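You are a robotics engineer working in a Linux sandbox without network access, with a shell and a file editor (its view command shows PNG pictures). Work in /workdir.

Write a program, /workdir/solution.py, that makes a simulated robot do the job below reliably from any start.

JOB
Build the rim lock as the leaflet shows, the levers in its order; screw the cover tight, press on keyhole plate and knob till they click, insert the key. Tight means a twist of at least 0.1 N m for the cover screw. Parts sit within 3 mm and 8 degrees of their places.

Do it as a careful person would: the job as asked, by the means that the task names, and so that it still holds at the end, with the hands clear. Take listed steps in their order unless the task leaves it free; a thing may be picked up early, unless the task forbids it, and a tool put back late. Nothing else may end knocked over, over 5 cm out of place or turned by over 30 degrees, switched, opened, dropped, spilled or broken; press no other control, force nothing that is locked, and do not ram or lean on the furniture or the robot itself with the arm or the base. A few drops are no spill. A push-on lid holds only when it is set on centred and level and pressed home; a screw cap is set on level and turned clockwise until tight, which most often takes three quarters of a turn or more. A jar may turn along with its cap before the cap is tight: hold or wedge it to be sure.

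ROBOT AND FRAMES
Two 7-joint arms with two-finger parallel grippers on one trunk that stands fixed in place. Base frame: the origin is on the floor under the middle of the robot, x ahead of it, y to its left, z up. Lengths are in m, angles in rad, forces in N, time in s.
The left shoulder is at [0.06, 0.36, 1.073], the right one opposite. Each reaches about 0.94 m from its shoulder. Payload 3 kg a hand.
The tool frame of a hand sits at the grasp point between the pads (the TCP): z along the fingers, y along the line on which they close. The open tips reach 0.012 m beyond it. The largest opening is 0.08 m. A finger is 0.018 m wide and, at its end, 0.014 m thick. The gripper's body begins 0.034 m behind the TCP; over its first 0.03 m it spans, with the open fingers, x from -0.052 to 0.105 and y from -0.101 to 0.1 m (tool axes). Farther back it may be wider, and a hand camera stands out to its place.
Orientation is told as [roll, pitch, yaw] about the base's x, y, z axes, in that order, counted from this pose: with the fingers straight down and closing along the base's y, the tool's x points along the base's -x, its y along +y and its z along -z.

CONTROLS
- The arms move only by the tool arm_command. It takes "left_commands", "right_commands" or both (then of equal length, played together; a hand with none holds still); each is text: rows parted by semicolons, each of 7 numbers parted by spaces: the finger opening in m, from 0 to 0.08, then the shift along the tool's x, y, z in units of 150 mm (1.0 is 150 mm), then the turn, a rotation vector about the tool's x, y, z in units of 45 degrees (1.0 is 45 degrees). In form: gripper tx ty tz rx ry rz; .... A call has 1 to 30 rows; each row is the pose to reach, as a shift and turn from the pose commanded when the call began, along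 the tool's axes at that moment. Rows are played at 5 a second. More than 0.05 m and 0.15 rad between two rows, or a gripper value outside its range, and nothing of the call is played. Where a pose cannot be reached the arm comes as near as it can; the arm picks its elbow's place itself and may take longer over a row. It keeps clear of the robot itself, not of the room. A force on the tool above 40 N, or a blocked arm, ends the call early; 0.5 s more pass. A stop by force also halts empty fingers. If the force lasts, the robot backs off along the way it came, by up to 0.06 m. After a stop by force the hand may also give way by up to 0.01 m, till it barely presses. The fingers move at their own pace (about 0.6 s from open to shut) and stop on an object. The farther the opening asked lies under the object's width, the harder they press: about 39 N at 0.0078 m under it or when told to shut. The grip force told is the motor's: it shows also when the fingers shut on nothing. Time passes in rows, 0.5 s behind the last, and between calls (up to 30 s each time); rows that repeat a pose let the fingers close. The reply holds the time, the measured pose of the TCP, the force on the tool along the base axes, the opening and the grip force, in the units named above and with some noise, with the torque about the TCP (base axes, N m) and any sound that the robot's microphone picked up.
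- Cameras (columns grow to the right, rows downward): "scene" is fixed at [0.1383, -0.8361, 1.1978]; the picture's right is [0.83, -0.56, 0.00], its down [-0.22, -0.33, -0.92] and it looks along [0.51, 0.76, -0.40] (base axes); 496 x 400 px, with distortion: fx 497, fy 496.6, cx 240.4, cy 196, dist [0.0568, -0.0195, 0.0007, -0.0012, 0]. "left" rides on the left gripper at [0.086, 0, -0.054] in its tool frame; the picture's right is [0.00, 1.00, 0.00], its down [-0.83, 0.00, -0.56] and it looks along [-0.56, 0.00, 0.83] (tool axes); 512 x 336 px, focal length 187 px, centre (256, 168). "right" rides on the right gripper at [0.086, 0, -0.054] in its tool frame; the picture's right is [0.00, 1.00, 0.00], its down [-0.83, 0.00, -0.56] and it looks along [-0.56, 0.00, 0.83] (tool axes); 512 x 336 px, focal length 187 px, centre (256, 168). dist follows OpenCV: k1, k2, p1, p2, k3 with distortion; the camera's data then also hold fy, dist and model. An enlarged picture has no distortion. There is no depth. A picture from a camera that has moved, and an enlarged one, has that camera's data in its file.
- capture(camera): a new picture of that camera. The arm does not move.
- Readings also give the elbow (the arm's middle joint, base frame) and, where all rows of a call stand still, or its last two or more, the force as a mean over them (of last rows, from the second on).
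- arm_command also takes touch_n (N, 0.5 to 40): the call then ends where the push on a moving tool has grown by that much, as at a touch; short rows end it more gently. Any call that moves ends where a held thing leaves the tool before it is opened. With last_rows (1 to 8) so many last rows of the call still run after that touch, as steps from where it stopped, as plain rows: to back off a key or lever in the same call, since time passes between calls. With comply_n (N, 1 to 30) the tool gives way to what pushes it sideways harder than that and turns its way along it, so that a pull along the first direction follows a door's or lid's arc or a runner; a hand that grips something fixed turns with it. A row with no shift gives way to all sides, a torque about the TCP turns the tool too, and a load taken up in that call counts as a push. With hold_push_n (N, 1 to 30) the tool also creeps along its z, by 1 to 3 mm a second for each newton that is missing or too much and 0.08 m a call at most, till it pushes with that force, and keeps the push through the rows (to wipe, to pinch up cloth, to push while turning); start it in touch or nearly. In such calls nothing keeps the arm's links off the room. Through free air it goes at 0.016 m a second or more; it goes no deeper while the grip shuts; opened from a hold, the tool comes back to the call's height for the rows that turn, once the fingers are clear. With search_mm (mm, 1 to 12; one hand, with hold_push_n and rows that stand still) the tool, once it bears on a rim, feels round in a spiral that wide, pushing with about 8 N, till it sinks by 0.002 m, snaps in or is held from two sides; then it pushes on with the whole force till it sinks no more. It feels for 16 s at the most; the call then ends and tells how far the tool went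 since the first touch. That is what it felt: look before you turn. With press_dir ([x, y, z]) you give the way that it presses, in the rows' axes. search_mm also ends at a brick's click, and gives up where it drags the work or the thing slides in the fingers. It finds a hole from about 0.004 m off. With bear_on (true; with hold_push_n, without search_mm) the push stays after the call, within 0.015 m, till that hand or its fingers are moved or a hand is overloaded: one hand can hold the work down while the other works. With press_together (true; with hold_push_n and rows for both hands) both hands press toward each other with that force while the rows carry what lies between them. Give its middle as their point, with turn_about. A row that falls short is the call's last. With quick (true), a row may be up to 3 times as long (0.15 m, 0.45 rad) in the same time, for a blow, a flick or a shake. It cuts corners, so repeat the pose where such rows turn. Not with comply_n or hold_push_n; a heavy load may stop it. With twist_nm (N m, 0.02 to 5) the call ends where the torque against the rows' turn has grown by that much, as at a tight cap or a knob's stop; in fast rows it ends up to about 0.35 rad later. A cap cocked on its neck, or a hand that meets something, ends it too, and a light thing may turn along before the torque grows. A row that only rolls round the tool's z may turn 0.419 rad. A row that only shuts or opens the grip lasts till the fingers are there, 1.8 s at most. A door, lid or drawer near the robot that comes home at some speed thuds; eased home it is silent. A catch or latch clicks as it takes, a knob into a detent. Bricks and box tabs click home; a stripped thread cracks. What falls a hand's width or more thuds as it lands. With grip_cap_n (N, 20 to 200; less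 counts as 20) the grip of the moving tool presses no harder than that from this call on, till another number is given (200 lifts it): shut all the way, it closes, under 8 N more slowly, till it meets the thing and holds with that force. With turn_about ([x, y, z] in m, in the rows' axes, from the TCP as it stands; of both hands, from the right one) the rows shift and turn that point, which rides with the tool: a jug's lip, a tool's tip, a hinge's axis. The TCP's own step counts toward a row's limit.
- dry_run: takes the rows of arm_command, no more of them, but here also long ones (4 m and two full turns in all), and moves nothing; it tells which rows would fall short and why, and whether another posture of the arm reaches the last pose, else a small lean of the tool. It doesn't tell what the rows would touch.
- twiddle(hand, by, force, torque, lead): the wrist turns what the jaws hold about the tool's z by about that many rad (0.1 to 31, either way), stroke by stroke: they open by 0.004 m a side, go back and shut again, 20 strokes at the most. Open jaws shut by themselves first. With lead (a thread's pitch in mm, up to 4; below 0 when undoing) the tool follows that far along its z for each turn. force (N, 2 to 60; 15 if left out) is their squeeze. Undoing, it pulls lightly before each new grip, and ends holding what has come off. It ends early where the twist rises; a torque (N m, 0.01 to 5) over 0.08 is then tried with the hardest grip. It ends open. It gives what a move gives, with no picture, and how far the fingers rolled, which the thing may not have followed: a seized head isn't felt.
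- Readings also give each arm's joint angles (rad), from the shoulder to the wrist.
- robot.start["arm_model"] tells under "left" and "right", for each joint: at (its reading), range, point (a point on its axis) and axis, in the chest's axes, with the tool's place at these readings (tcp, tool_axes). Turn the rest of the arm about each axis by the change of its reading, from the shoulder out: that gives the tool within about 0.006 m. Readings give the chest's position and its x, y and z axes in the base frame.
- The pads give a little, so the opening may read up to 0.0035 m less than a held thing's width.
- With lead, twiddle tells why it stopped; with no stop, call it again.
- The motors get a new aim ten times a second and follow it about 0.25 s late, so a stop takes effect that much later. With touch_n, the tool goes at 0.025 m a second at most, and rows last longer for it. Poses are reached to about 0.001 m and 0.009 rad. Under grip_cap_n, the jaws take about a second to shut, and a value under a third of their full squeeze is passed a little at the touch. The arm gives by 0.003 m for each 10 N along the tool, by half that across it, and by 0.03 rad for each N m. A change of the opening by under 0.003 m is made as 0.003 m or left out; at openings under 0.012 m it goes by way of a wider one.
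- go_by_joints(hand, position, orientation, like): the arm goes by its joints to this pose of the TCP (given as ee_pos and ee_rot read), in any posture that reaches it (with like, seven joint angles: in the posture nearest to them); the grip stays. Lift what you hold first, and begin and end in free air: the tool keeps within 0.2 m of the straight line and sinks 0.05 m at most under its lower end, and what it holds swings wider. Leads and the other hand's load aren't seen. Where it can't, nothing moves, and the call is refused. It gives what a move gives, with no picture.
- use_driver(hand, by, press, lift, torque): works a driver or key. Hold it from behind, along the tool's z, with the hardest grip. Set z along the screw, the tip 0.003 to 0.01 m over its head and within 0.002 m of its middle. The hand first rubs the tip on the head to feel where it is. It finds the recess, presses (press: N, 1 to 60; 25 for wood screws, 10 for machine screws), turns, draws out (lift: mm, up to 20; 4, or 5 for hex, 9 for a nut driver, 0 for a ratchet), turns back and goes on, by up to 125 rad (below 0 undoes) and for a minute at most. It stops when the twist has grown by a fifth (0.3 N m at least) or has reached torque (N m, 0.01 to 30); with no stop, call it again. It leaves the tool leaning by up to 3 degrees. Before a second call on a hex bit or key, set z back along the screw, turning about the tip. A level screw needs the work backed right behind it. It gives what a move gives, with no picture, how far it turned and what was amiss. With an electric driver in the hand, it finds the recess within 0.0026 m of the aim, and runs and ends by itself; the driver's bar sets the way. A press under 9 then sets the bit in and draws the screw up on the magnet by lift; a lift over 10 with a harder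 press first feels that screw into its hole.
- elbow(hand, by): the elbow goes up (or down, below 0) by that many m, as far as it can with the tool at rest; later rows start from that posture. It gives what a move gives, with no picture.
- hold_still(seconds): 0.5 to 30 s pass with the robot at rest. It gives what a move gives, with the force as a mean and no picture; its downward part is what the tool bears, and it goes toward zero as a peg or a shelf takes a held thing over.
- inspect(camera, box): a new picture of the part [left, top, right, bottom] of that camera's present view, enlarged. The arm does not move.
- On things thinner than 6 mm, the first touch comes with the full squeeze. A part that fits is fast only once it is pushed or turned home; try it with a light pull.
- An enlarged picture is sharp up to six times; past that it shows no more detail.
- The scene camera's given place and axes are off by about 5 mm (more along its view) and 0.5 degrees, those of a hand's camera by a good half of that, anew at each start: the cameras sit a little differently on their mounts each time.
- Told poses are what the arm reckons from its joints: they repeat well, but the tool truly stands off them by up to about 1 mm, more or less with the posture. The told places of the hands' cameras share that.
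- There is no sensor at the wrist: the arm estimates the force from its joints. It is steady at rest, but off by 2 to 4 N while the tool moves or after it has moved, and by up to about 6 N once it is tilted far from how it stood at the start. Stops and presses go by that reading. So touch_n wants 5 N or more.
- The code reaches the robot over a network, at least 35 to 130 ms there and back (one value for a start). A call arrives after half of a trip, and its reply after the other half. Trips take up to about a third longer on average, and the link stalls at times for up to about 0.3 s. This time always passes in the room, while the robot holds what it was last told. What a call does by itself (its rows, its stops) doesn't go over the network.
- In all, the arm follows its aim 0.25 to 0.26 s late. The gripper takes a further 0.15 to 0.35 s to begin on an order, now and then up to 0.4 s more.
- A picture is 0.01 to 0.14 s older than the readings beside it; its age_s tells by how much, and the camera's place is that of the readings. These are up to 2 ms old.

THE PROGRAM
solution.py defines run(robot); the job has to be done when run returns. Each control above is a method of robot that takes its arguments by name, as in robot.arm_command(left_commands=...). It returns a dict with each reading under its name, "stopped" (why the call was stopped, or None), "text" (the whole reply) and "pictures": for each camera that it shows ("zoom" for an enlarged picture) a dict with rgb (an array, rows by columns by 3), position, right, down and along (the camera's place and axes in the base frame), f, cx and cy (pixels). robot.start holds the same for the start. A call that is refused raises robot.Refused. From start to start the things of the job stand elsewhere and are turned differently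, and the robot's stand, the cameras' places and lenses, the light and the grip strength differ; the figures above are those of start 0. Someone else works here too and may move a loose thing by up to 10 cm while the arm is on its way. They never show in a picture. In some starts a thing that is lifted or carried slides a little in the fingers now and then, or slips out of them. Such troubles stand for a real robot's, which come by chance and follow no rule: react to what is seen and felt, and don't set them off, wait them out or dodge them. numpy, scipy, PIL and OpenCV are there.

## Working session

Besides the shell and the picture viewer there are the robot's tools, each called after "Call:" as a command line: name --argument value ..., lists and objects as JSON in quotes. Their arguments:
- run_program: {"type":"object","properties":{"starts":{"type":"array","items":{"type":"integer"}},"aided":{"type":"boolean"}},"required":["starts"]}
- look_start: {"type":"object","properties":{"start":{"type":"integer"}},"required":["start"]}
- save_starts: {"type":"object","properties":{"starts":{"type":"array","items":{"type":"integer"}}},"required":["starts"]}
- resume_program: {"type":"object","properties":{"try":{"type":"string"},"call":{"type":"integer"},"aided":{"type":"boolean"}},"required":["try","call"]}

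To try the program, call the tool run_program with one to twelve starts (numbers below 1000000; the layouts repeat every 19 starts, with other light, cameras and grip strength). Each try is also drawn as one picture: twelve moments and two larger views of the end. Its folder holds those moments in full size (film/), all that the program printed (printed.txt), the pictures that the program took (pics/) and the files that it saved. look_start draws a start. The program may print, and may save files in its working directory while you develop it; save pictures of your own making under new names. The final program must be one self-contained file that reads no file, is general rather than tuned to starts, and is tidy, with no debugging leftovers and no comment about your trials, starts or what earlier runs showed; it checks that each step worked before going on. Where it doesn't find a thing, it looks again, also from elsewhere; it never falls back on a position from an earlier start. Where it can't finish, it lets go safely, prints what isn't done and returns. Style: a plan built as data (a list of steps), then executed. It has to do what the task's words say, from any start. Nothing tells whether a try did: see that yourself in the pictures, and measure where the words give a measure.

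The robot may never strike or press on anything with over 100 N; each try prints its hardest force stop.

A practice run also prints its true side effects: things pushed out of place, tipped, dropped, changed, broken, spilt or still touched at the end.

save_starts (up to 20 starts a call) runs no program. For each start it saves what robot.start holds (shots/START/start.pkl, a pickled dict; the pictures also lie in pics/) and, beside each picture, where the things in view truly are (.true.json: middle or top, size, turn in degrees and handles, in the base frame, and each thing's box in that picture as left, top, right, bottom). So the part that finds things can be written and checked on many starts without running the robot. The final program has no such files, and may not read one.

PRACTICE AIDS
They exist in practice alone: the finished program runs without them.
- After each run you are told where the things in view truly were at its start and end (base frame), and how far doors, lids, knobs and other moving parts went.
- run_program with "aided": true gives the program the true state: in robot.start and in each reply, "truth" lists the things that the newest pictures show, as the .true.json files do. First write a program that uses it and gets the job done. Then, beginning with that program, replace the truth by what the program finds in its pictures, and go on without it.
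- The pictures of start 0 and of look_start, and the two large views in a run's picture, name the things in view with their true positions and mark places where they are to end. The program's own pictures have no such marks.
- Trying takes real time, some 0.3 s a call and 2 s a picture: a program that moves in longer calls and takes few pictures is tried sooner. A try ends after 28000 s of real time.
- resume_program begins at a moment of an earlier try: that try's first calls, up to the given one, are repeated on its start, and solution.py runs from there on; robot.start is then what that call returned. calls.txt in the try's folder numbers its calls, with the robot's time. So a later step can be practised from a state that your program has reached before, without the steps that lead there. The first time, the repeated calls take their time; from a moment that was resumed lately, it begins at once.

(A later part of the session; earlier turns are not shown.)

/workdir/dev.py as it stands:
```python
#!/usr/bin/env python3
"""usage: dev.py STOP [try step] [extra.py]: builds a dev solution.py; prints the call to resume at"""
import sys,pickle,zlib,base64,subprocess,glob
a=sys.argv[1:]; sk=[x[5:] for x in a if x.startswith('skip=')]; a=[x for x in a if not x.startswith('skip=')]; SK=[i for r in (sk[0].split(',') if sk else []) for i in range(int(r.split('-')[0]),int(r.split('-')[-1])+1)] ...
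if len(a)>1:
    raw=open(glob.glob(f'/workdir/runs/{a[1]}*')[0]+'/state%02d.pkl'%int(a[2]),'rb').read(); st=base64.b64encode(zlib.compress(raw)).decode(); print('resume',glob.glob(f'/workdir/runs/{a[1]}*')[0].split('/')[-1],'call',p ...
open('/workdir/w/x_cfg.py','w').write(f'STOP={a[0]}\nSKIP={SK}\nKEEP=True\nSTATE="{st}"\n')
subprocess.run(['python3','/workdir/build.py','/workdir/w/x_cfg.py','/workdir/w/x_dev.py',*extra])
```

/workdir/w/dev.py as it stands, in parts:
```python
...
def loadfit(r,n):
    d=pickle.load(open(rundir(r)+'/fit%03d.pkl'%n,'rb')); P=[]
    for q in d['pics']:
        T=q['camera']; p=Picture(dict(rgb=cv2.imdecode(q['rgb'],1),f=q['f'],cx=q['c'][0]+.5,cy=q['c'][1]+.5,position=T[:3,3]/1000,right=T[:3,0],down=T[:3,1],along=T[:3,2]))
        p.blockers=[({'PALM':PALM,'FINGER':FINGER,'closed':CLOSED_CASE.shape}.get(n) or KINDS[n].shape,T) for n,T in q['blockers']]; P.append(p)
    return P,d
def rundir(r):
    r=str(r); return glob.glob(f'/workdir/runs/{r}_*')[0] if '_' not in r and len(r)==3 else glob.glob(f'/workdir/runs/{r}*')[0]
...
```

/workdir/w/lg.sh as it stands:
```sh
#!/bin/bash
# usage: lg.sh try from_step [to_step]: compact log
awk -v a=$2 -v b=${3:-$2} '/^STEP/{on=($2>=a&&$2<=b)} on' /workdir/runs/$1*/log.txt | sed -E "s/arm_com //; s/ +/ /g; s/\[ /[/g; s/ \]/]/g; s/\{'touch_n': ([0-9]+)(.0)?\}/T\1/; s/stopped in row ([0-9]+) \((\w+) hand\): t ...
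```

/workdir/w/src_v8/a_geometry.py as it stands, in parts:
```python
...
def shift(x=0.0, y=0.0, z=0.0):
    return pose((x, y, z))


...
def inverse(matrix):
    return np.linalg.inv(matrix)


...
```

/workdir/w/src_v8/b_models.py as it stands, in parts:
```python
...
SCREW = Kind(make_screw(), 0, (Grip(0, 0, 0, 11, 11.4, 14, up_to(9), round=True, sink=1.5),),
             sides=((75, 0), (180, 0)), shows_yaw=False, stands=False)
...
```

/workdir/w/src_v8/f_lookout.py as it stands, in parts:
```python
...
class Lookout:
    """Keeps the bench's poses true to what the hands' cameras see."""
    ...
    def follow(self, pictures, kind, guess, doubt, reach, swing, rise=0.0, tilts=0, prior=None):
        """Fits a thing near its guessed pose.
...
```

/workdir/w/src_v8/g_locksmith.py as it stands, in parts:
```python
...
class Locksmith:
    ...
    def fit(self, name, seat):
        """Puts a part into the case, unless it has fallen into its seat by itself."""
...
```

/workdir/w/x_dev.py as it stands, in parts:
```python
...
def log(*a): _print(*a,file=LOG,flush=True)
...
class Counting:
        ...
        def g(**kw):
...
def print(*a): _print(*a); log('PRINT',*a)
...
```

```bash
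cd /workdir; for s in 56 59 53 55 50; do echo "== $s"; W=150 w/lg.sh 038_start$s 18 21 | grep "STEP\|measure_screw\|TRUE.*screw \|DRIVER\|PRINT" | cut -c1-135 | grep -v "TRUE screwdriver" | awk '/TRUE/{l=$0;next}{if(l)print l; l=""; print}' | sed 's/real.*//; s/d0=.*//' | head -24; done
```

```text
== 56
STEP 18 run the first screw in 
 TRUE cover screw [715. -126. 765.] -68.0 0
 fit124 measure_screw screw p=[714.59 -125.65 759.19] yaw -93.0 tilt 0.4 share 0.69 n 80 
STEP 19 run the second screw in 
 TRUE cover screw [722. -12. 765.] -54.0 0
 fit127 measure_screw screw p=[722.27 -11.1 759.11] yaw -93.4 tilt 0.3 share 0.71 n 82 
STEP 20 tighten the first screw 
 TRUE cover screw [715. -126. 765.] -69.0 0
 fit134 measure_screw screw p=[714.57 -125.86 758.92] yaw -93.3 tilt 0.3 share 0.67 n 68 
 TRUE cover screw [715. -126. 765.] -105.0 0
DRIVER stopped= the twist has grown {'t': 1211.1, 'stops so far': '2, the hardest at 40 N', 'turned': 1.361} [-0.27, -0.04, 0.05] [0. -
 TRUE cover screw [715. -126. 765.] -105.0 0
 fit138 measure_screw screw p=[714.9 -126.15 761.98] yaw -93.3 tilt 0.8 share 0.55 n 82 
PRINT tighten the first screw: the first screw is not tight yet
 TRUE cover screw [715. -126. 765.] -105.0 0
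 fit142 measure_screw screw p=[715.67 -126.96 758.48] yaw -93.3 tilt 0.4 share 0.57 n 62 
 TRUE cover screw [715. -126. 765.] -114.0 0
DRIVER stopped= the twist has grown {'t': 1240.8, 'stops so far': '2, the hardest at 40 N', 'turned': 0.0} [-0.07, 0.0, 0.16] [-0.29 -0
 TRUE cover screw [715. -126. 765.] -114.0 0
 fit146 measure_screw screw p=[714.86 -125.91 761.79] yaw -93.4 tilt 0.7 share 0.49 n 75 
PRINT tighten the first screw: the first screw is not tight yet
 TRUE cover screw [715. -126. 765.] -114.0 0
 fit150 measure_screw screw p=[714.78 -125.9 761.82] yaw -93.4 tilt 0.8 share 0.48 n 77 
 TRUE cover screw [715. -126. 765.] -124.0 0
== 59
STEP 18 run the first screw in 
 fit129 measure_screw screw p=[725.09 -157.5 758.31] yaw -79.4 tilt 0.5 share 0.68 n 79 
STEP 19 run the second screw in 
 fit132 measure_screw screw p=[702.98 -44.67 757.91] yaw -80.5 tilt 0.2 share 0.75 n 87 
STEP 20 tighten the first screw 
 fit139 measure_screw screw p=[721.69 -156.32 761.11] yaw -80.4 tilt 0.4 share 0.56 n 80 
DRIVER stopped= the twist has grown {'t': 1155.2, 'stops so far': '2, the hardest at 40 N', 'turned': 1.396} [-0.02, -0.06, 0.04] [0.52
 fit143 measure_screw screw p=[721.1 -155.82 761.16] yaw -80.4 tilt 0.2 share 0.45 n 72 
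PRINT tighten the first screw: the first screw is not tight yet
 fit147 measure_screw screw p=[721.7 -156.24 760.94] yaw -80.4 tilt 0.5 share 0.51 n 82 
DRIVER stopped= the twist has grown {'t': 1185.4, 'stops so far': '2, the hardest at 40 N', 'turned': 0.087} [-0.13, 0.01, 0.1] [0.8 -1
 fit151 measure_screw screw p=[721.63 -156.17 760.87] yaw -80.4 tilt 0.6 share 0.54 n 85 
PRINT tighten the first screw: the first screw is not tight yet
 fit155 measure_screw screw p=[720.66 -156.07 761.27] yaw -80.4 tilt 0.3 share 0.48 n 76 
DRIVER stopped= the twist has grown {'t': 1218.5, 'stops so far': '2, the hardest at 40 N', 'turned': 0.0} [-0.09, 0.11, 0.1] [1.32 -1.
 fit159 measure_screw screw p=[720.73 -155.93 761.07] yaw -80.4 tilt 0.2 share 0.51 n 82 
PRINT tighten the first screw: the first screw is not tight yet
 fit163 measure_screw screw p=[721.68 -156.26 758.15] yaw -80.4 tilt 0.3 share 0.58 n 62 
DRIVER stopped= the twist has grown {'t': 1255.8, 'stops so far': '2, the hardest at 40 N', 'turned': 0.0} [-0.11, 0.03, 0.1] [0.8 -1.0
 fit167 measure_screw screw p=[721.75 -156.18 760.89] yaw -80.5 tilt 0.6 share 0.54 n 82 
PRINT tighten the first screw: the first screw is not tight yet
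 fit171 measure_screw screw p=[720.82 -156.02 761.03] yaw -80.5 tilt 0.3 share 0.47 n 76 
DRIVER stopped= the twist has grown {'t': 1288.2, 'stops so far': '2, the hardest at 40 N', 'turned': 0.0} [-0.24, 0.02, -0.01] [0.69 -
 fit175 measure_screw screw p=[721.29 -155.87 758.03] yaw -80.8 tilt 0.1 share 0.62 n 66 
== 53
STEP 18 run the first screw in 
 fit137 measure_screw screw p=[704.99 -114.29 758.18] yaw -106.9 tilt 0.3 share 0.72 n 83 
STEP 19 run the second screw in 
 fit140 measure_screw screw p=[739.5 -5.16 757.8] yaw -107.3 tilt 0.7 share 0.68 n 79 
STEP 20 tighten the first screw 
 fit147 measure_screw screw p=[705.77 -115.78 757.31] yaw -107.2 tilt 0.3 share 0.59 n 61 
DRIVER stopped= the twist has grown {'t': 1174.9, 'stops so far': '2, the hardest at 40 N', 'turned': 0.087} [-0.32, -0.16, -0.09] [-0.
 fit151 measure_screw screw p=[704.97 -114.37 760.23] yaw -107.3 tilt 0.4 share 0.50 n 76 
PRINT tighten the first screw: the first screw is not tight yet
 fit155 measure_screw screw p=[704.74 -114.51 757.25] yaw -107.3 tilt 0.4 share 0.60 n 64 
DRIVER stopped= the twist has grown {'t': 1203.8, 'stops so far': '2, the hardest at 40 N', 'turned': 0.0} [-0.28, -0.32, 0.06] [-0.52 
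 fit159 measure_screw screw p=[704.99 -114.58 760.09] yaw -107.3 tilt 0.4 share 0.53 n 79 
PRINT tighten the first screw: the first screw is not tight yet
 fit163 measure_screw screw p=[705.04 -114.44 757.33] yaw -107.3 tilt 0.2 share 0.54 n 57 
DRIVER stopped= the twist has grown {'t': 1241.0, 'stops so far': '2, the hardest at 40 N', 'turned': 1.414} [-0.26, -0.06, -0.15] [-1.
 fit167 measure_screw screw p=[705.04 -114.46 757.38] yaw -107.3 tilt 0.2 share 0.54 n 55 
STEP 21 tighten the second screw 
 fit171 measure_screw screw p=[739.1 -5.52 758.01] yaw -107.3 tilt 0.3 share 0.64 n 69 
DRIVER stopped= the twist has grown {'t': 1283.5, 'stops so far': '2, the hardest at 40 N', 'turned': 0.087} [-0.01, -0.13, 0.06] [-0.1
 fit175 measure_screw screw p=[738.94 -5.76 757.93] yaw -107.3 tilt 0.1 share 0.68 n 71 
== 55
STEP 18 run the first screw in 
 fit225 measure_screw screw p=[708.64 -151.26 757.73] yaw -90.5 tilt 0.7 share 0.72 n 84 
STEP 19 run the second screw in 
 fit228 measure_screw screw p=[709.97 -36.71 757.81] yaw -90.9 tilt 0.4 share 0.70 n 80 
STEP 20 tighten the first screw 
 fit235 measure_screw screw p=[708.04 -150.68 758.44] yaw -90.7 tilt 0.6 share 0.65 n 61 
DRIVER stopped= it turns freely and follows no thread {'t': 1314.0, 'stops so far': '1, the hardest at 40 N', 'turned': 8.43} [0.06, 0.
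 fit239 measure_screw screw p=[707.82 -150.55 758.62] yaw -90.7 tilt 0.3 share 0.63 n 63 
PRINT tighten the first screw: the first screw is not tight yet
 fit243 measure_screw screw p=[707.96 -150.67 758.66] yaw -90.8 tilt 0.3 share 0.61 n 65 
DRIVER stopped= the twist has grown {'t': 1341.3, 'stops so far': '1, the hardest at 40 N', 'turned': 0.349} [0.16, 0.26, -0.17] [0.4 -
 fit247 measure_screw screw p=[707.81 -150.16 758.57] yaw -90.8 tilt 0.2 share 0.55 n 61 
STEP 21 tighten the second screw 
 fit251 measure_screw screw p=[710.83 -36.54 757.91] yaw -90.9 tilt 0.2 share 0.60 n 61 
DRIVER stopped= the twist has grown {'t': 1392.5, 'stops so far': '1, the hardest at 40 N', 'turned': 0.838} [0.11, 0.29, -0.15] [0.63 
 fit255 measure_screw screw p=[711.2 -35.47 757.9] yaw -90.8 tilt 0.2 share 0.64 n 62 
== 50
STEP 18 run the first screw in 
 fit125 measure_screw screw p=[696.51 -110.02 758.04] yaw -94.3 tilt 0.4 share 0.72 n 84 
STEP 19 run the second screw in 
 fit128 measure_screw screw p=[705.24 3.02 758.06] yaw -94.6 tilt 0.4 share 0.71 n 82 
STEP 20 tighten the first screw 
 fit134 measure_screw screw p=[694.51 -110.15 757.47] yaw -94.2 tilt 0.5 share 0.57 n 65 
DRIVER stopped= the twist has grown {'t': 1194.2, 'stops so far': '2, the hardest at 40 N', 'turned': 1.134} [-0.06, 0.32, 0.03] [-0.11
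 fit138 measure_screw screw p=[694.82 -109.99 757.64] yaw -94.2 tilt 0.3 share 0.56 n 58 
STEP 21 tighten the second screw 
 fit142 measure_screw screw p=[704.61 3.45 758.16] yaw -94.1 tilt 0.4 share 0.63 n 67 
DRIVER stopped= the twist has grown {'t': 1239.0, 'stops so far': '2, the hardest at 40 N', 'turned': 0.087} [-0.02, 0.14, 0.05] [0. 0.
 fit146 measure_screw screw p=[704.55 3.49 758.11] yaw -94.2 tilt 0.2 share 0.59 n 63 
```

```bash
cd /workdir/w; cat > t_scr2.py <<'E'
from st import *
import re
from multiprocessing import Pool
def job(a):
    r,n,step,casez=a
    P,d=loadfit(r,n); g=d['guesses'][0]; L=Lookout(None,None); out=[]
    # g is at case z + 19.5
    for last in (16.0,17.0,22.2):
        top=last+0.8; guess=g@shift(z=(15+top)/2-19.5); rise=(top-15)/2
        f=L.follow(P,SCREW,guess,[1.5,1.5,.9,1.8,1.8,2.7],2.9,2.7,rise,0,None)
        out.append('%.1f/%.2f'%((inverse(g)@f.pose)[2,3]+19.5-16,f.share))
    for last in (16.0,17.0,19.0):
        guess=g@shift(z=last-19.5)
        f=L.follow(P,SCREW,guess,[1.5,1.5,.9,1.8,1.8,2.7],2.9,2.7,0,0,guess)
        out.append('[%.1f/%.2f]'%((inverse(g)@f.pose)[2,3]+19.5-16,f.share))
    return '%s %d s%d old %.1f  %s'%(r[4:],n,step,(inverse(g)@d['pose'])[2,3]+3.5,' '.join(out))
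J=[]
for r in ['038_start%d'%i for i in (50,51,53,54,56,58,59)]:
    step=0
    for l in open(rundir(r)+'/log.txt'):
        if l.startswith('STEP'): step=int(l.split()[1])
        m=re.match(r'\s+fit(\d+) measure_screw',l)
        if m and step in(20,21): J.append((r,int(m[1]),step,0))
with Pool(6) as p: print('\n'.join(p.map(job,J)))
E
nproc; OMP_NUM_THREADS=1 python3 t_scr2.py
```

```text
2
start50 134 s20 old -0.0  -0.1/0.55 -0.0/0.58 -0.1/0.55 [-0.1/0.55] [0.1/0.61] [2.9/0.43]
start50 138 s20 old -0.0  -0.0/0.56 0.0/0.55 -0.0/0.55 [-0.0/0.55] [0.0/0.54] [2.9/0.46]
start50 142 s21 old 0.1  0.1/0.64 0.2/0.63 0.1/0.63 [0.2/0.64] [0.2/0.64] [3.0/0.51]
start50 146 s21 old 0.1  0.1/0.59 0.1/0.59 2.9/0.54 [0.1/0.59] [0.1/0.60] [2.9/0.54]
start51 130 s20 old 0.1  0.1/0.63 0.1/0.63 0.1/0.65 [0.1/0.65] [0.1/0.69] [2.8/0.47]
start51 134 s20 old 0.0  0.0/0.63 0.1/0.65 0.0/0.64 [0.0/0.65] [0.1/0.65] [2.8/0.39]
start51 138 s21 old 0.0  0.0/0.56 0.1/0.58 0.0/0.56 [0.0/0.56] [0.2/0.59] [2.9/0.49]
start51 142 s21 old 0.1  0.1/0.67 0.1/0.68 0.1/0.66 [0.1/0.66] [0.1/0.69] [2.9/0.51]
start53 147 s20 old -0.3  -0.3/0.60 0.2/0.52 -0.3/0.60 [-0.3/0.58] [0.2/0.52] [2.9/0.42]
start53 151 s20 old 2.9  0.1/0.57 0.1/0.58 2.9/0.51 [-0.0/0.50] [0.2/0.52] [2.9/0.51]
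start53 155 s20 old 0.1  0.1/0.60 0.1/0.58 0.1/0.59 [0.1/0.59] [0.2/0.59] [2.9/0.40]
start53 159 s20 old 2.9  0.1/0.56 0.2/0.59 2.8/0.57 [0.1/0.56] [0.2/0.56] [2.8/0.57]
start53 163 s20 old 0.1  0.1/0.54 0.1/0.54 0.1/0.54 [0.1/0.54] [0.2/0.55] [2.9/0.45]
start53 167 s20 old 0.1  0.1/0.56 0.9/0.53 0.1/0.55 [0.2/0.55] [0.8/0.52] [2.9/0.46]
start53 171 s21 old 0.2  0.2/0.63 0.2/0.63 0.2/0.62 [0.2/0.63] [0.2/0.63] [3.0/0.52]
start53 175 s21 old 0.1  0.1/0.70 0.1/0.70 0.1/0.71 [0.1/0.72] [0.2/0.71] [2.9/0.48]
start54 134 s20 old -0.4  0.0/0.55 0.1/0.56 -0.4/0.56 [0.0/0.56] [0.1/0.55] [2.9/0.45]
start54 138 s20 old -0.4  -0.4/0.60 0.1/0.54 -0.3/0.62 [0.4/0.57] [0.2/0.52] [3.1/0.44]
start54 142 s21 old 0.0  0.0/0.68 0.1/0.70 0.0/0.70 [0.0/0.68] [0.1/0.72] [2.9/0.48]
start54 146 s21 old 0.0  0.1/0.67 0.1/0.68 0.0/0.69 [0.1/0.68] [0.1/0.69] [2.9/0.52]
start56 134 s20 old -0.1  -0.1/0.67 -0.0/0.68 -0.1/0.67 [-0.1/0.68] [-0.0/0.64] [2.8/0.50]
start56 138 s20 old 2.8  -0.1/0.60 -0.1/0.61 -0.1/0.60 [-0.1/0.60] [-0.1/0.63] [2.7/0.50]
start56 142 s20 old -0.5  -0.5/0.57 -0.5/0.57 -0.5/0.56 [-0.2/0.45] [-0.0/0.56] [2.7/0.47]
start56 146 s20 old 2.8  -0.1/0.47 -0.1/0.50 2.8/0.48 [-0.1/0.49] [-0.0/0.50] [2.8/0.48]
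start56 150 s20 old 2.8  -0.0/0.48 -0.0/0.48 2.8/0.48 [-0.0/0.48] [0.0/0.48] [2.8/0.48]
start56 154 s20 old 4.1  -0.2/0.50 -0.2/0.50 2.7/0.47 [-0.2/0.51] [-0.1/0.48] [2.7/0.47]
start56 158 s20 old 2.8  -0.0/0.53 -0.0/0.54 2.8/0.48 [-0.0/0.53] [0.0/0.54] [2.8/0.48]
start56 162 s20 old 2.8  -0.1/0.54 -0.0/0.54 2.8/0.52 [-0.1/0.54] [-0.0/0.56] [2.8/0.52]
start56 166 s20 old 2.8  -0.0/0.54 -0.0/0.56 2.8/0.48 [-0.0/0.56] [0.0/0.55] [2.8/0.48]
start56 170 s20 old -0.0  -0.0/0.60 -0.0/0.59 -0.0/0.60 [-0.0/0.60] [0.0/0.61] [2.8/0.47]
start56 174 s21 old -0.0  -0.0/0.65 -0.0/0.67 -0.0/0.67 [-0.0/0.66] [0.0/0.67] [2.8/0.49]
start56 178 s21 old -0.1  -0.1/0.71 -0.1/0.69 -0.1/0.71 [-0.1/0.72] [-0.0/0.70] [2.8/0.48]
start58 165 s20 old -0.0  -0.0/0.53 0.0/0.56 -0.0/0.57 [-0.0/0.56] [0.8/0.52] [2.9/0.44]
start58 169 s20 old -0.0  -0.0/0.57 -0.0/0.59 -0.0/0.57 [-0.0/0.58] [0.0/0.52] [2.8/0.42]
start58 173 s21 old 0.2  0.2/0.60 0.2/0.59 0.2/0.60 [0.2/0.58] [0.2/0.59] [3.0/0.51]
start58 177 s21 old 0.1  0.1/0.63 0.2/0.65 0.1/0.63 [0.2/0.66] [0.2/0.65] [3.0/0.45]
start59 139 s20 old 2.9  0.2/0.54 0.2/0.53 2.9/0.55 [0.1/0.57] [0.1/0.62] [2.9/0.56]
start59 143 s20 old 3.1  0.2/0.53 0.3/0.48 3.1/0.46 [0.3/0.51] [0.3/0.48] [3.1/0.46]
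start59 147 s20 old 2.9  0.2/0.50 0.2/0.49 3.1/0.47 [0.2/0.49] [0.3/0.47] [2.9/0.50]
start59 151 s20 old 2.9  -0.3/0.58 -0.3/0.58 2.9/0.55 [0.2/0.54] [0.3/0.51] [2.9/0.55]
start59 155 s20 old 3.2  0.2/0.54 0.2/0.56 2.9/0.53 [0.2/0.55] [0.2/0.55] [2.9/0.53]
start59 159 s20 old 3.1  -0.3/0.58 -0.3/0.58 3.1/0.48 [0.2/0.54] [0.2/0.56] [3.1/0.48]
start59 163 s20 old 0.1  0.1/0.61 0.1/0.61 0.1/0.59 [0.1/0.58] [0.2/0.59] [2.9/0.49]
start59 167 s20 old 2.9  -0.3/0.52 0.1/0.49 2.9/0.52 [0.1/0.47] [0.2/0.49] [2.9/0.52]
start59 171 s20 old 3.1  0.2/0.49 0.2/0.49 0.2/0.52 [0.2/0.51] [0.2/0.49] [2.9/0.47]
start59 175 s20 old 0.1  0.1/0.60 0.1/0.60 0.1/0.60 [0.1/0.58] [0.2/0.57] [3.1/0.50]
start59 179 s21 old 0.2  0.2/0.64 0.2/0.64 0.2/0.63 [0.2/0.64] [0.3/0.65] [2.9/0.51]
start59 183 s21 old -0.5  -0.4/0.66 -0.4/0.66 -0.5/0.67 [-0.4/0.66] [-0.4/0.65] [2.3/0.47]
```

```bash
cd /workdir; W=200 w/lg.sh 038_start52 27 | grep -v fit_among | head -24; echo; W=170 w/lg.sh 038_start52 28 | grep -v "fit_among\|view_lock" | sed -n '8,40p'; grep -c . runs/038_start52/log.txt
```

```text
STEP 27 fit the key real 3437 cpu 99 {'arm_command': 2671, 'inspect': 276, 'capture': 7, 'hold_still': 3, 'use_driver': 349}
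 #785 r r13 p=[669. -286.3 850.2] w=36.0 F=[-1. -0.3 2.8] t=1369
 #786 r r1 p=[669. -286.3 850.2] w=30.0 F=[-1. -0.2 2.7] t=1370
 #787 r r3 T12 p=[669.4 -286.1 844.3] w=30.0 F=[1.5 0. 3.3] t=1372 
 fit170 check key p=[675.78 -286.42 747.89] yaw -89.8 tilt 3.0 share 0.88 n 131 d0=[-0.86 4.28 -0.25] [0. -0.07 -0.59]
 #789 r r3 p=[672.8 -285.6 828.1] w=16.0 F=[0. 0. 2.] t=1373 
 #790 r r9 T7 p=[672.7 -285.9 813.4] w=16.0 F=[1. -2. 3.5] t=1376 
 #791 r r1 p=[672.7 -286. 813.4] w=3.9 F=[1. -2.1 3.5] t=1376
 TRUE long door key [723. -97. 808.] -88.0 16
 #792 r r11 p=[727.1 -89.3 849.1] w=4.3 F=[-0.5 -6. 1.8] t=1379
 #793 r r2 T12 p=[727.6 -88.9 846.6] w=4.3 F=[-0.1 -4.8 5.6] t=1380 
 #794 l r8 p=[570. 93.2 850.6] w=79.9 F=[-0.1 -0.4 2.3] t=1383
 fit171 view_lock closed p=[764.73 -77.87 741.56] yaw -88.9 tilt 0.3 share 0.61 n 276 d0=[0.2 0.35 -0.41] [-0.09 0.03 -0.08]
 fit172 view_lock closed p=[766.93 -77.74 741.21] yaw -88.5 tilt 0.1 share 0.53 n 215 d0=[-0.08 2.21 -0.34] [0.25 0.23 0.36]
 fit173 in_hand key p=[726.57 -90.06 780.63] yaw -88.9 tilt 1.0 share 0.23 n 85 d0=[-0.33 -0.2 -0.54] [-0.34 -0.08 -0.21]
 fit174 in_hand key p=[704.21 -91.2 772.21] yaw -88.7 tilt 19.1 share 0.38 n 115 d0=[0.17 -22.58 -8.99] [-19.06 -0.05 -0.05]
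 fit175 in_hand key p=[718.37 -105.08 778.56] yaw -88.7 tilt 17.7 share 0.34 n 126 d0=[14.47 -8.75 -2.84] [-7.02 -15.34 -0.99]
 #799 l r17 p=[578. 428.4 929.3] w=79.9 F=[1. -0.2 0.9] t=1390
 TRUE long door key [671. -286. 808.] -89.0 6
 #800 r r11 p=[673.6 -286.4 850.1] w=3.4 F=[1. 0. 4.4] t=1393
 #801 r r7 T12 p=[674.4 -286.6 849.4] w=3.4 F=[0.1 -3.2 5.3] t=1394 TOUCH@3
PRINT fit the key: the right arm was stopped on its way
 TRUE long door key [721. -87. 812.] -89.0 13
 #802 r r11 p=[727.7 -86.6 853.7] w=3.4 F=[0.1 -1.2 11.3] t=1397 

 #837 r r9 T7 p=[736.2 -207.3 785.1] w=58.0 F=[-0.3 0.2 2.8] t=1441 
 #838 r r1 p=[736.2 -207.3 786.2] w=44.9 F=[0. -0.6 3.2] t=1443
 #839 r r20 p=[777.3 -94. 840.9] w=44.9 F=[0.6 -0.4 0.5] t=1448 
 #840 r r13 p=[802.2 -27.8 840.4] w=44.9 F=[0.3 -1.3 0.2] t=1451
 #841 r r3 T12 p=[802.2 -28. 834.1] w=44.9 F=[0.9 -2.4 2.7] t=1452 
 #842 l r8 p=[644.7 154.6 850.7] w=79.9 F=[-0.2 0. 1.7] t=1454
 fit198 in_hand knob p=[801.35 -28.86 795.73] yaw -88.2 tilt 3.4 share 0.53 n 139 d0=[0.29 -0.74 -3.93] [3.85 -0.02 -0.]
 fit199 in_hand knob p=[801.35 -28.86 795.73] yaw -88.2 tilt 3.4 share 0.53 n 139 d0=[0.29 -0.74 -3.93] [3.85 -0.02 -0.]
 fit200 in_hand knob p=[801.31 -28.94 795.73] yaw -88.2 tilt 3.3 share 0.53 n 138 d0=[0.37 -0.78 -3.93] [3.69 0.09 0.01]
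 fit201 line_up spindle p=[803.76 -28.13 745.56] yaw -88.3 tilt 0.0 share 0.85 n 17 d0=[0.03 1.48 -0.] [-0.05 0.01 -0.]
 #847 r r2 p=[804.6 -27.1 838.4] w=44.9 F=[1.8 -0.9 1.6] t=1459 
 fit204 in_hand knob p=[801.34 -28.26 799.53] yaw -88.3 tilt 0.4 share 0.51 n 130 d0=[0.09 -0.34 -0.44] [-0.2 -0.01 -0.]
 fit205 in_hand knob p=[801.34 -28.26 799.53] yaw -88.3 tilt 0.4 share 0.51 n 130 d0=[0.09 -0.34 -0.44] [-0.2 -0.01 -0.]
 fit206 in_hand knob p=[801.42 -28.09 799.55] yaw -88.2 tilt 0.6 share 0.50 n 127 d0=[-0.07 -0.26 -0.42] [-0.13 0.37 0.01]
 fit207 line_up spindle p=[803.32 -28. 745.18] yaw -88.3 tilt 0.2 share 0.71 n 34 d0=[-0.06 -0.43 -0.43] [0.03 0.04 -0.05]
 #852 r r3 p=[804.1 -26.1 836.3] w=44.8 F=[0.3 -1.3 1.1] t=1464 
 #853 r r3 p=[805.1 -26.9 835.1] w=44.8 F=[0.1 -0.5 0.9] t=1465 
 #854 r r3 p=[805.8 -27.4 835.7] w=44.8 F=[0.9 -0.6 1.5] t=1466 
 #855 r r3 p=[806.1 -27. 836.] w=44.8 F=[-0.4 -1. 0.1] t=1468 
 #856 r r3 p=[805.7 -27.2 836.] w=44.8 F=[0.4 -1.4 1.6] t=1469 
 #857 r r3 p=[806. -26.8 836.1] w=44.8 F=[1.2 -0.3 0.9] t=1470 
 #858 r r13 T7 p=[805.2 -27.3 829.7] w=44.8 F=[1.4 -0.6 2.5] t=1472 right hand out of reach, approached as far as the arm can: row 5 (row 5: the arm is stretched; short b
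 #859 r r5 p=[804.2 -27.3 839.] w=44.8 F=[-0.2 -0.9 1.1] t=1475 
 #860 l r18 p=[577.8 429.1 929.4] w=79.9 F=[0.7 0.4 1.3] t=1479
 #861 r r20 p=[659.3 7.2 843.7] w=44.8 F=[0.6 -2. 0.6] t=1484 
 #862 r r3 p=[659.2 7.3 844.] w=44.8 F=[1.1 -2.1 0.9] t=1485
 #863 r r13 T12 p=[658.7 7.3 787.] w=44.8 F=[-0.6 -0.3 2.6] t=1488 
 #864 r r6 T7 p=[659. 7.4 778.3] w=44.8 F=[1. -0.1 3.4] t=1490 
 #865 r r1 p=[659.1 7.4 778.4] w=56.8 F=[1. -0.1 4.3] t=1491
 #866 r r5 p=[658.4 7.6 808.2] w=56.8 F=[0.1 -0.2 0.1] t=1493 
PRINT fit the knob: the knob did not go into its place
 #867 r r6 p=[660.2 10.7 808.1] w=56.8 F=[-0.2 -1.1 2.6] t=1495
 #868 r r1 p=[660.2 10.6 808.2] w=56.8 F=[-0.3 -1.1 2.6] t=1495
997
```

```bash
cd /workdir; W=170 w/lg.sh 038_start55 8 | grep -v "fit_among\|view_lock" | head -44
```

```text
STEP 8 fit the bolt real 741 cpu 57 {'arm_command': 556, 'inspect': 96, 'capture': 6}
 #245 r r20 p=[591.8 -407.2 929.4] w=9.1 F=[0.4 -1.6 1.7] t=393 
 #246 r r4 p=[580.2 -429.2 929.1] w=9.1 F=[1. -1.9 0.5] t=394
 #247 l r11 p=[842.7 124.9 852.3] w=79.8 F=[1. -0.3 0.3] t=397 
 #248 l r1 p=[842.6 124.8 852.4] w=29.9 F=[1.1 -0.3 0.3] t=398
 #249 l r13 T12 p=[842.5 125.3 795.8] w=29.9 F=[-0.9 -1. 2.1] t=401 
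 fit74 check bolt p=[835.03 137.14 739.97] yaw -55.1 tilt 0.0 share 0.89 n 272 d0=[-1.71 -0.83 -0.01] [-0.01 0.01 -0.01]
 #251 l r3 p=[841.1 126.4 776.8] w=15.9 F=[-1.3 -0.9 1.6] t=403 
 #252 l r9 T7 p=[840.9 126.3 763.3] w=15.9 F=[-0.2 -0.5 1.8] t=405 
 #253 l r1 p=[840.8 126.4 762.] w=3.9 F=[-0.9 -0.3 2.7] t=406
 TRUE dead bolt [653. -15. 788.] -8.0 41
 #254 l r11 p=[649. -15.1 799.6] w=3.9 F=[0.1 -1.5 0.8] t=409
 TRUE dead bolt [654. -13. 765.] 9.0 36
 #255 l r7 T12 p=[650.2 -14.1 775.7] w=3.9 F=[-0.3 2. 8.7] t=411 
 TRUE dead bolt [655. -11. 759.] 7.0 21
 #256 l r6 T7 p=[651.2 -12.3 770.2] w=3.9 F=[-0.5 0.1 2.] t=412 TOUCH@5
 TRUE dead bolt [654. -11. 768.] 6.0 21
 #257 l r2 p=[650.6 -12. 779.2] w=3.9 F=[-0.2 -1.1 -1.] t=413 
PRINT fit the bolt: the bolt met something as it was laid down
 TRUE dead bolt [653. -14. 769.] 7.0 21
 #258 l r6 p=[649. -15.4 779.8] w=3.6 F=[0.4 0.6 -1.3] t=415
 TRUE dead bolt [653. -14. 761.] 9.0 19
 #259 l r4 T12 p=[649.9 -14.2 772.3] w=3.9 F=[-1.1 1.2 5.8] t=417 
 TRUE dead bolt [654. -13. 758.] 8.0 11
 #260 l r6 T7 p=[650.2 -13.6 769.7] w=3.9 F=[1.3 0.4 3.6] t=418 TOUCH@5
 TRUE dead bolt [653. -15. 767.] 9.0 10
 #261 l r2 p=[649.1 -15.9 777.9] w=3.9 F=[-1.3 0.5 -2.] t=419 
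PRINT fit the bolt: the bolt met something as it was laid down
 #262 l r6 p=[647.8 -17.1 778.5] w=3.9 F=[-1. -0.3 -1.7] t=421
 TRUE dead bolt [652. -16. 760.] 10.0 8
 #263 l r3 T12 p=[648.3 -16.1 770.7] w=3.9 F=[0.4 0.4 4.8] t=422 
 TRUE dead bolt [652. -16. 756.] 10.0 3
 #264 l r6 T7 p=[648.3 -16.1 767.6] w=3.9 F=[-0.2 -0.4 1.6] t=424 TOUCH@5
 #265 l r1 p=[648.2 -17.3 767.6] w=16.1 F=[-0.2 -1.5 1.5] t=425
 #266 l r5 p=[647.8 -17.2 797.5] w=16.1 F=[0.8 -1. -1.] t=426 
 #267 l r20 p=[579.4 428.2 930.9] w=16.1 F=[0.2 -3.3 -0.1] t=431 
 #268 l r3 p=[579.9 428.4 930.7] w=16.1 F=[-0.2 -2.9 0.3] t=432
 #269 r r17 p=[650.7 -64.7 848.7] w=9.1 F=[1.7 -0.8 -0.7] t=436 
 #270 r r1 p=[650.7 -64.7 848.8] w=42.1 F=[1.7 -0.8 -0.6] t=437
 #271 r r14 T12 p=[650.2 -64.5 787.3] w=42.1 F=[1.7 -2.5 0.5] t=441 
 fit75 check bolt p=[653.57 -1.39 740.03] yaw -92.7 tilt 0.0 share 0.28 n 97 d0=[-0.61 3.57 0.03] [-0. 0.01 -2.74]
 fit76 check bolt p=[650.22 -2.56 740.02] yaw -90.1 tilt 1.5 share 0.28 n 98 d0=[0.56 0.22 0.02] [-1.45 -0.18 -0.1]
PRINT fit the bolt: the bolt is not where it was
 #273 r r20 p=[616.2 -148.5 1012.2] w=42.1 F=[1.9 -1.4 -0.4] t=448
```

```bash
cd /workdir; W=190 w/lg.sh 038_start58 23 | grep -v "fit_among\|view_lock" | sed -n '4,42p'; grep -h "out of reach" runs/038_*/log.txt | cut -c1-260 | sed 's/  */ /g' | head -20
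```

```text
 #792 r r13 p=[674.4 -233. 849.] w=50.0 F=[-2. 0.5 1.1] t=1362
 #793 r r1 p=[674.3 -233.1 849.] w=30.0 F=[-2.1 0.7 1.] t=1363
 #794 r r6 T12 p=[674.3 -233.6 825.8] w=30.0 F=[-1.1 -0.6 -0.5] t=1365
 fit181 check spindle p=[672.38 -233.96 747.71] yaw -89.2 tilt 0.1 share 1.00 n 48 d0=[0.81 -0.12 0.04] [0.01 -0.1 -1.31]
 #796 r r3 p=[674.4 -234.2 810.2] w=20.0 F=[-2.4 -1. 0.7] t=1366
 #797 r r9 T7 p=[674.3 -234.1 795.8] w=20.0 F=[-3.3 1.3 2.4] t=1369
 #798 r r1 p=[674.4 -234.2 795.9] w=7.4 F=[-3.2 1.4 2.5] t=1370
 TRUE square spindle [763. -85. 804.] 33.0 6
 #799 r r20 p=[760.6 -80.9 835.9] w=6.7 F=[-2.1 -1.2 -0.3] t=1375
 TRUE square spindle [798. -23. 803.] 81.0 6
 #800 r r10 p=[793.7 -21.3 835.1] w=6.7 F=[-3.7 -1.1 1.1] t=1377
 TRUE square spindle [798. -23. 794.] 81.0 6
 #801 r r4 T12 p=[794. -21.6 825.9] w=6.7 F=[-2.5 -1. 10.5] t=1379
 #802 l r18 p=[637.7 163.5 850.1] w=50.3 F=[1.4 2.3 0.7] t=1383
 #803 l r1 p=[638.4 163. 850.3] w=79.9 F=[1.3 2.6 0.6] t=1384
 fit184 in_hand spindle p=[797.68 -21.99 779.32] yaw -99.3 tilt 3.0 share 0.59 n 63 d0=[0.17 3.09 1.43] [2.88 -0.13 -0.02]
 fit185 in_hand spindle p=[798.86 -22.3 768.75] yaw -99.2 tilt 4.0 share 0.78 n 67 d0=[0.32 4.28 -9.14] [3.84 -0.27 -0.01]
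 fit186 line_up follower p=[791.88 -20.3 744.55] yaw -99.5 tilt 0.2 share 0.00 n 0 d0=[0. 0. 0.] [0. -0. -0.]
 TRUE square spindle [793. -22. 799.] 81.0 2
 #808 r r2 p=[791.2 -20.9 831.] w=6.7 F=[-2.1 -0.2 -0.2] t=1387
 fit189 in_hand spindle p=[792.13 -20.95 772.89] yaw -99.3 tilt 1.0 share 0.83 n 106 d0=[0.1 0.43 -0.33] [0.8 -0.15 0.03]
 fit190 line_up follower p=[792.08 -20.25 744.59] yaw -99.5 tilt 0.2 share 0.00 n 0 d0=[0. 0. 0.] [0. 0. 0.]
 #813 r r3 p=[792.4 -20.9 828.2] w=6.7 F=[-0.6 -1.9 0.2] t=1390
 #814 r r3 p=[792.4 -20.8 828.7] w=6.7 F=[-1.3 -1.6 2.] t=1391
 #815 r r3 p=[792.1 -20.1 828.4] w=6.7 F=[-0.4 0.6 0.6] t=1392
 #816 r r3 p=[791.8 -20.5 828.8] w=6.7 F=[-1.4 -0.9 1.4] t=1393
 #817 r r3 p=[792.2 -20.6 827.9] w=6.7 F=[-1.6 -0.1 1.6] t=1395
 TRUE square spindle [794. -21. 791.] 80.0 1
 #818 r r17 T7 p=[792.9 -21.1 823.4] w=6.7 F=[-1.9 -1.2 2.2] t=1397 TOUCH@7
 TRUE square spindle [793. -21. 799.] 80.0 1
 #819 r r5 p=[791.5 -20.3 831.3] w=6.7 F=[-2.4 -0.8 -1.1] t=1398
 #820 l r18 p=[578. 430. 931.] w=79.9 F=[0. 0.2 -1.4] t=1402
 TRUE square spindle [706. -175. 813.] -41.0 1
 #821 r r20 p=[706.3 -174.2 845.1] w=6.7 F=[-0.4 1.5 2.6] t=1407
 TRUE square spindle [672. -234. 813.] -89.0 1
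 #822 r r10 p=[673.9 -233.6 845.7] w=6.7 F=[-1.7 -0.2 0.7] t=1410
 TRUE square spindle [672. -234. 781.] -89.0 1
 #823 r r8 T12 p=[673.6 -234. 812.9] w=6.7 F=[-2.2 -0.4 0.6] t=1412
 TRUE square spindle [672. -234. 773.] -89.0 1
 #858 arm_com r rows=13 {'touch_n': 7.0} p=[805.2 -27.3 829.7] w=44.8 F=[ 1.4 -0.6 2.5] t=1472 right hand out of reach, approached as far as the arm can: row 5 (row 5: the arm is stretched; short by 0.003 m and 0.0 rad)
```

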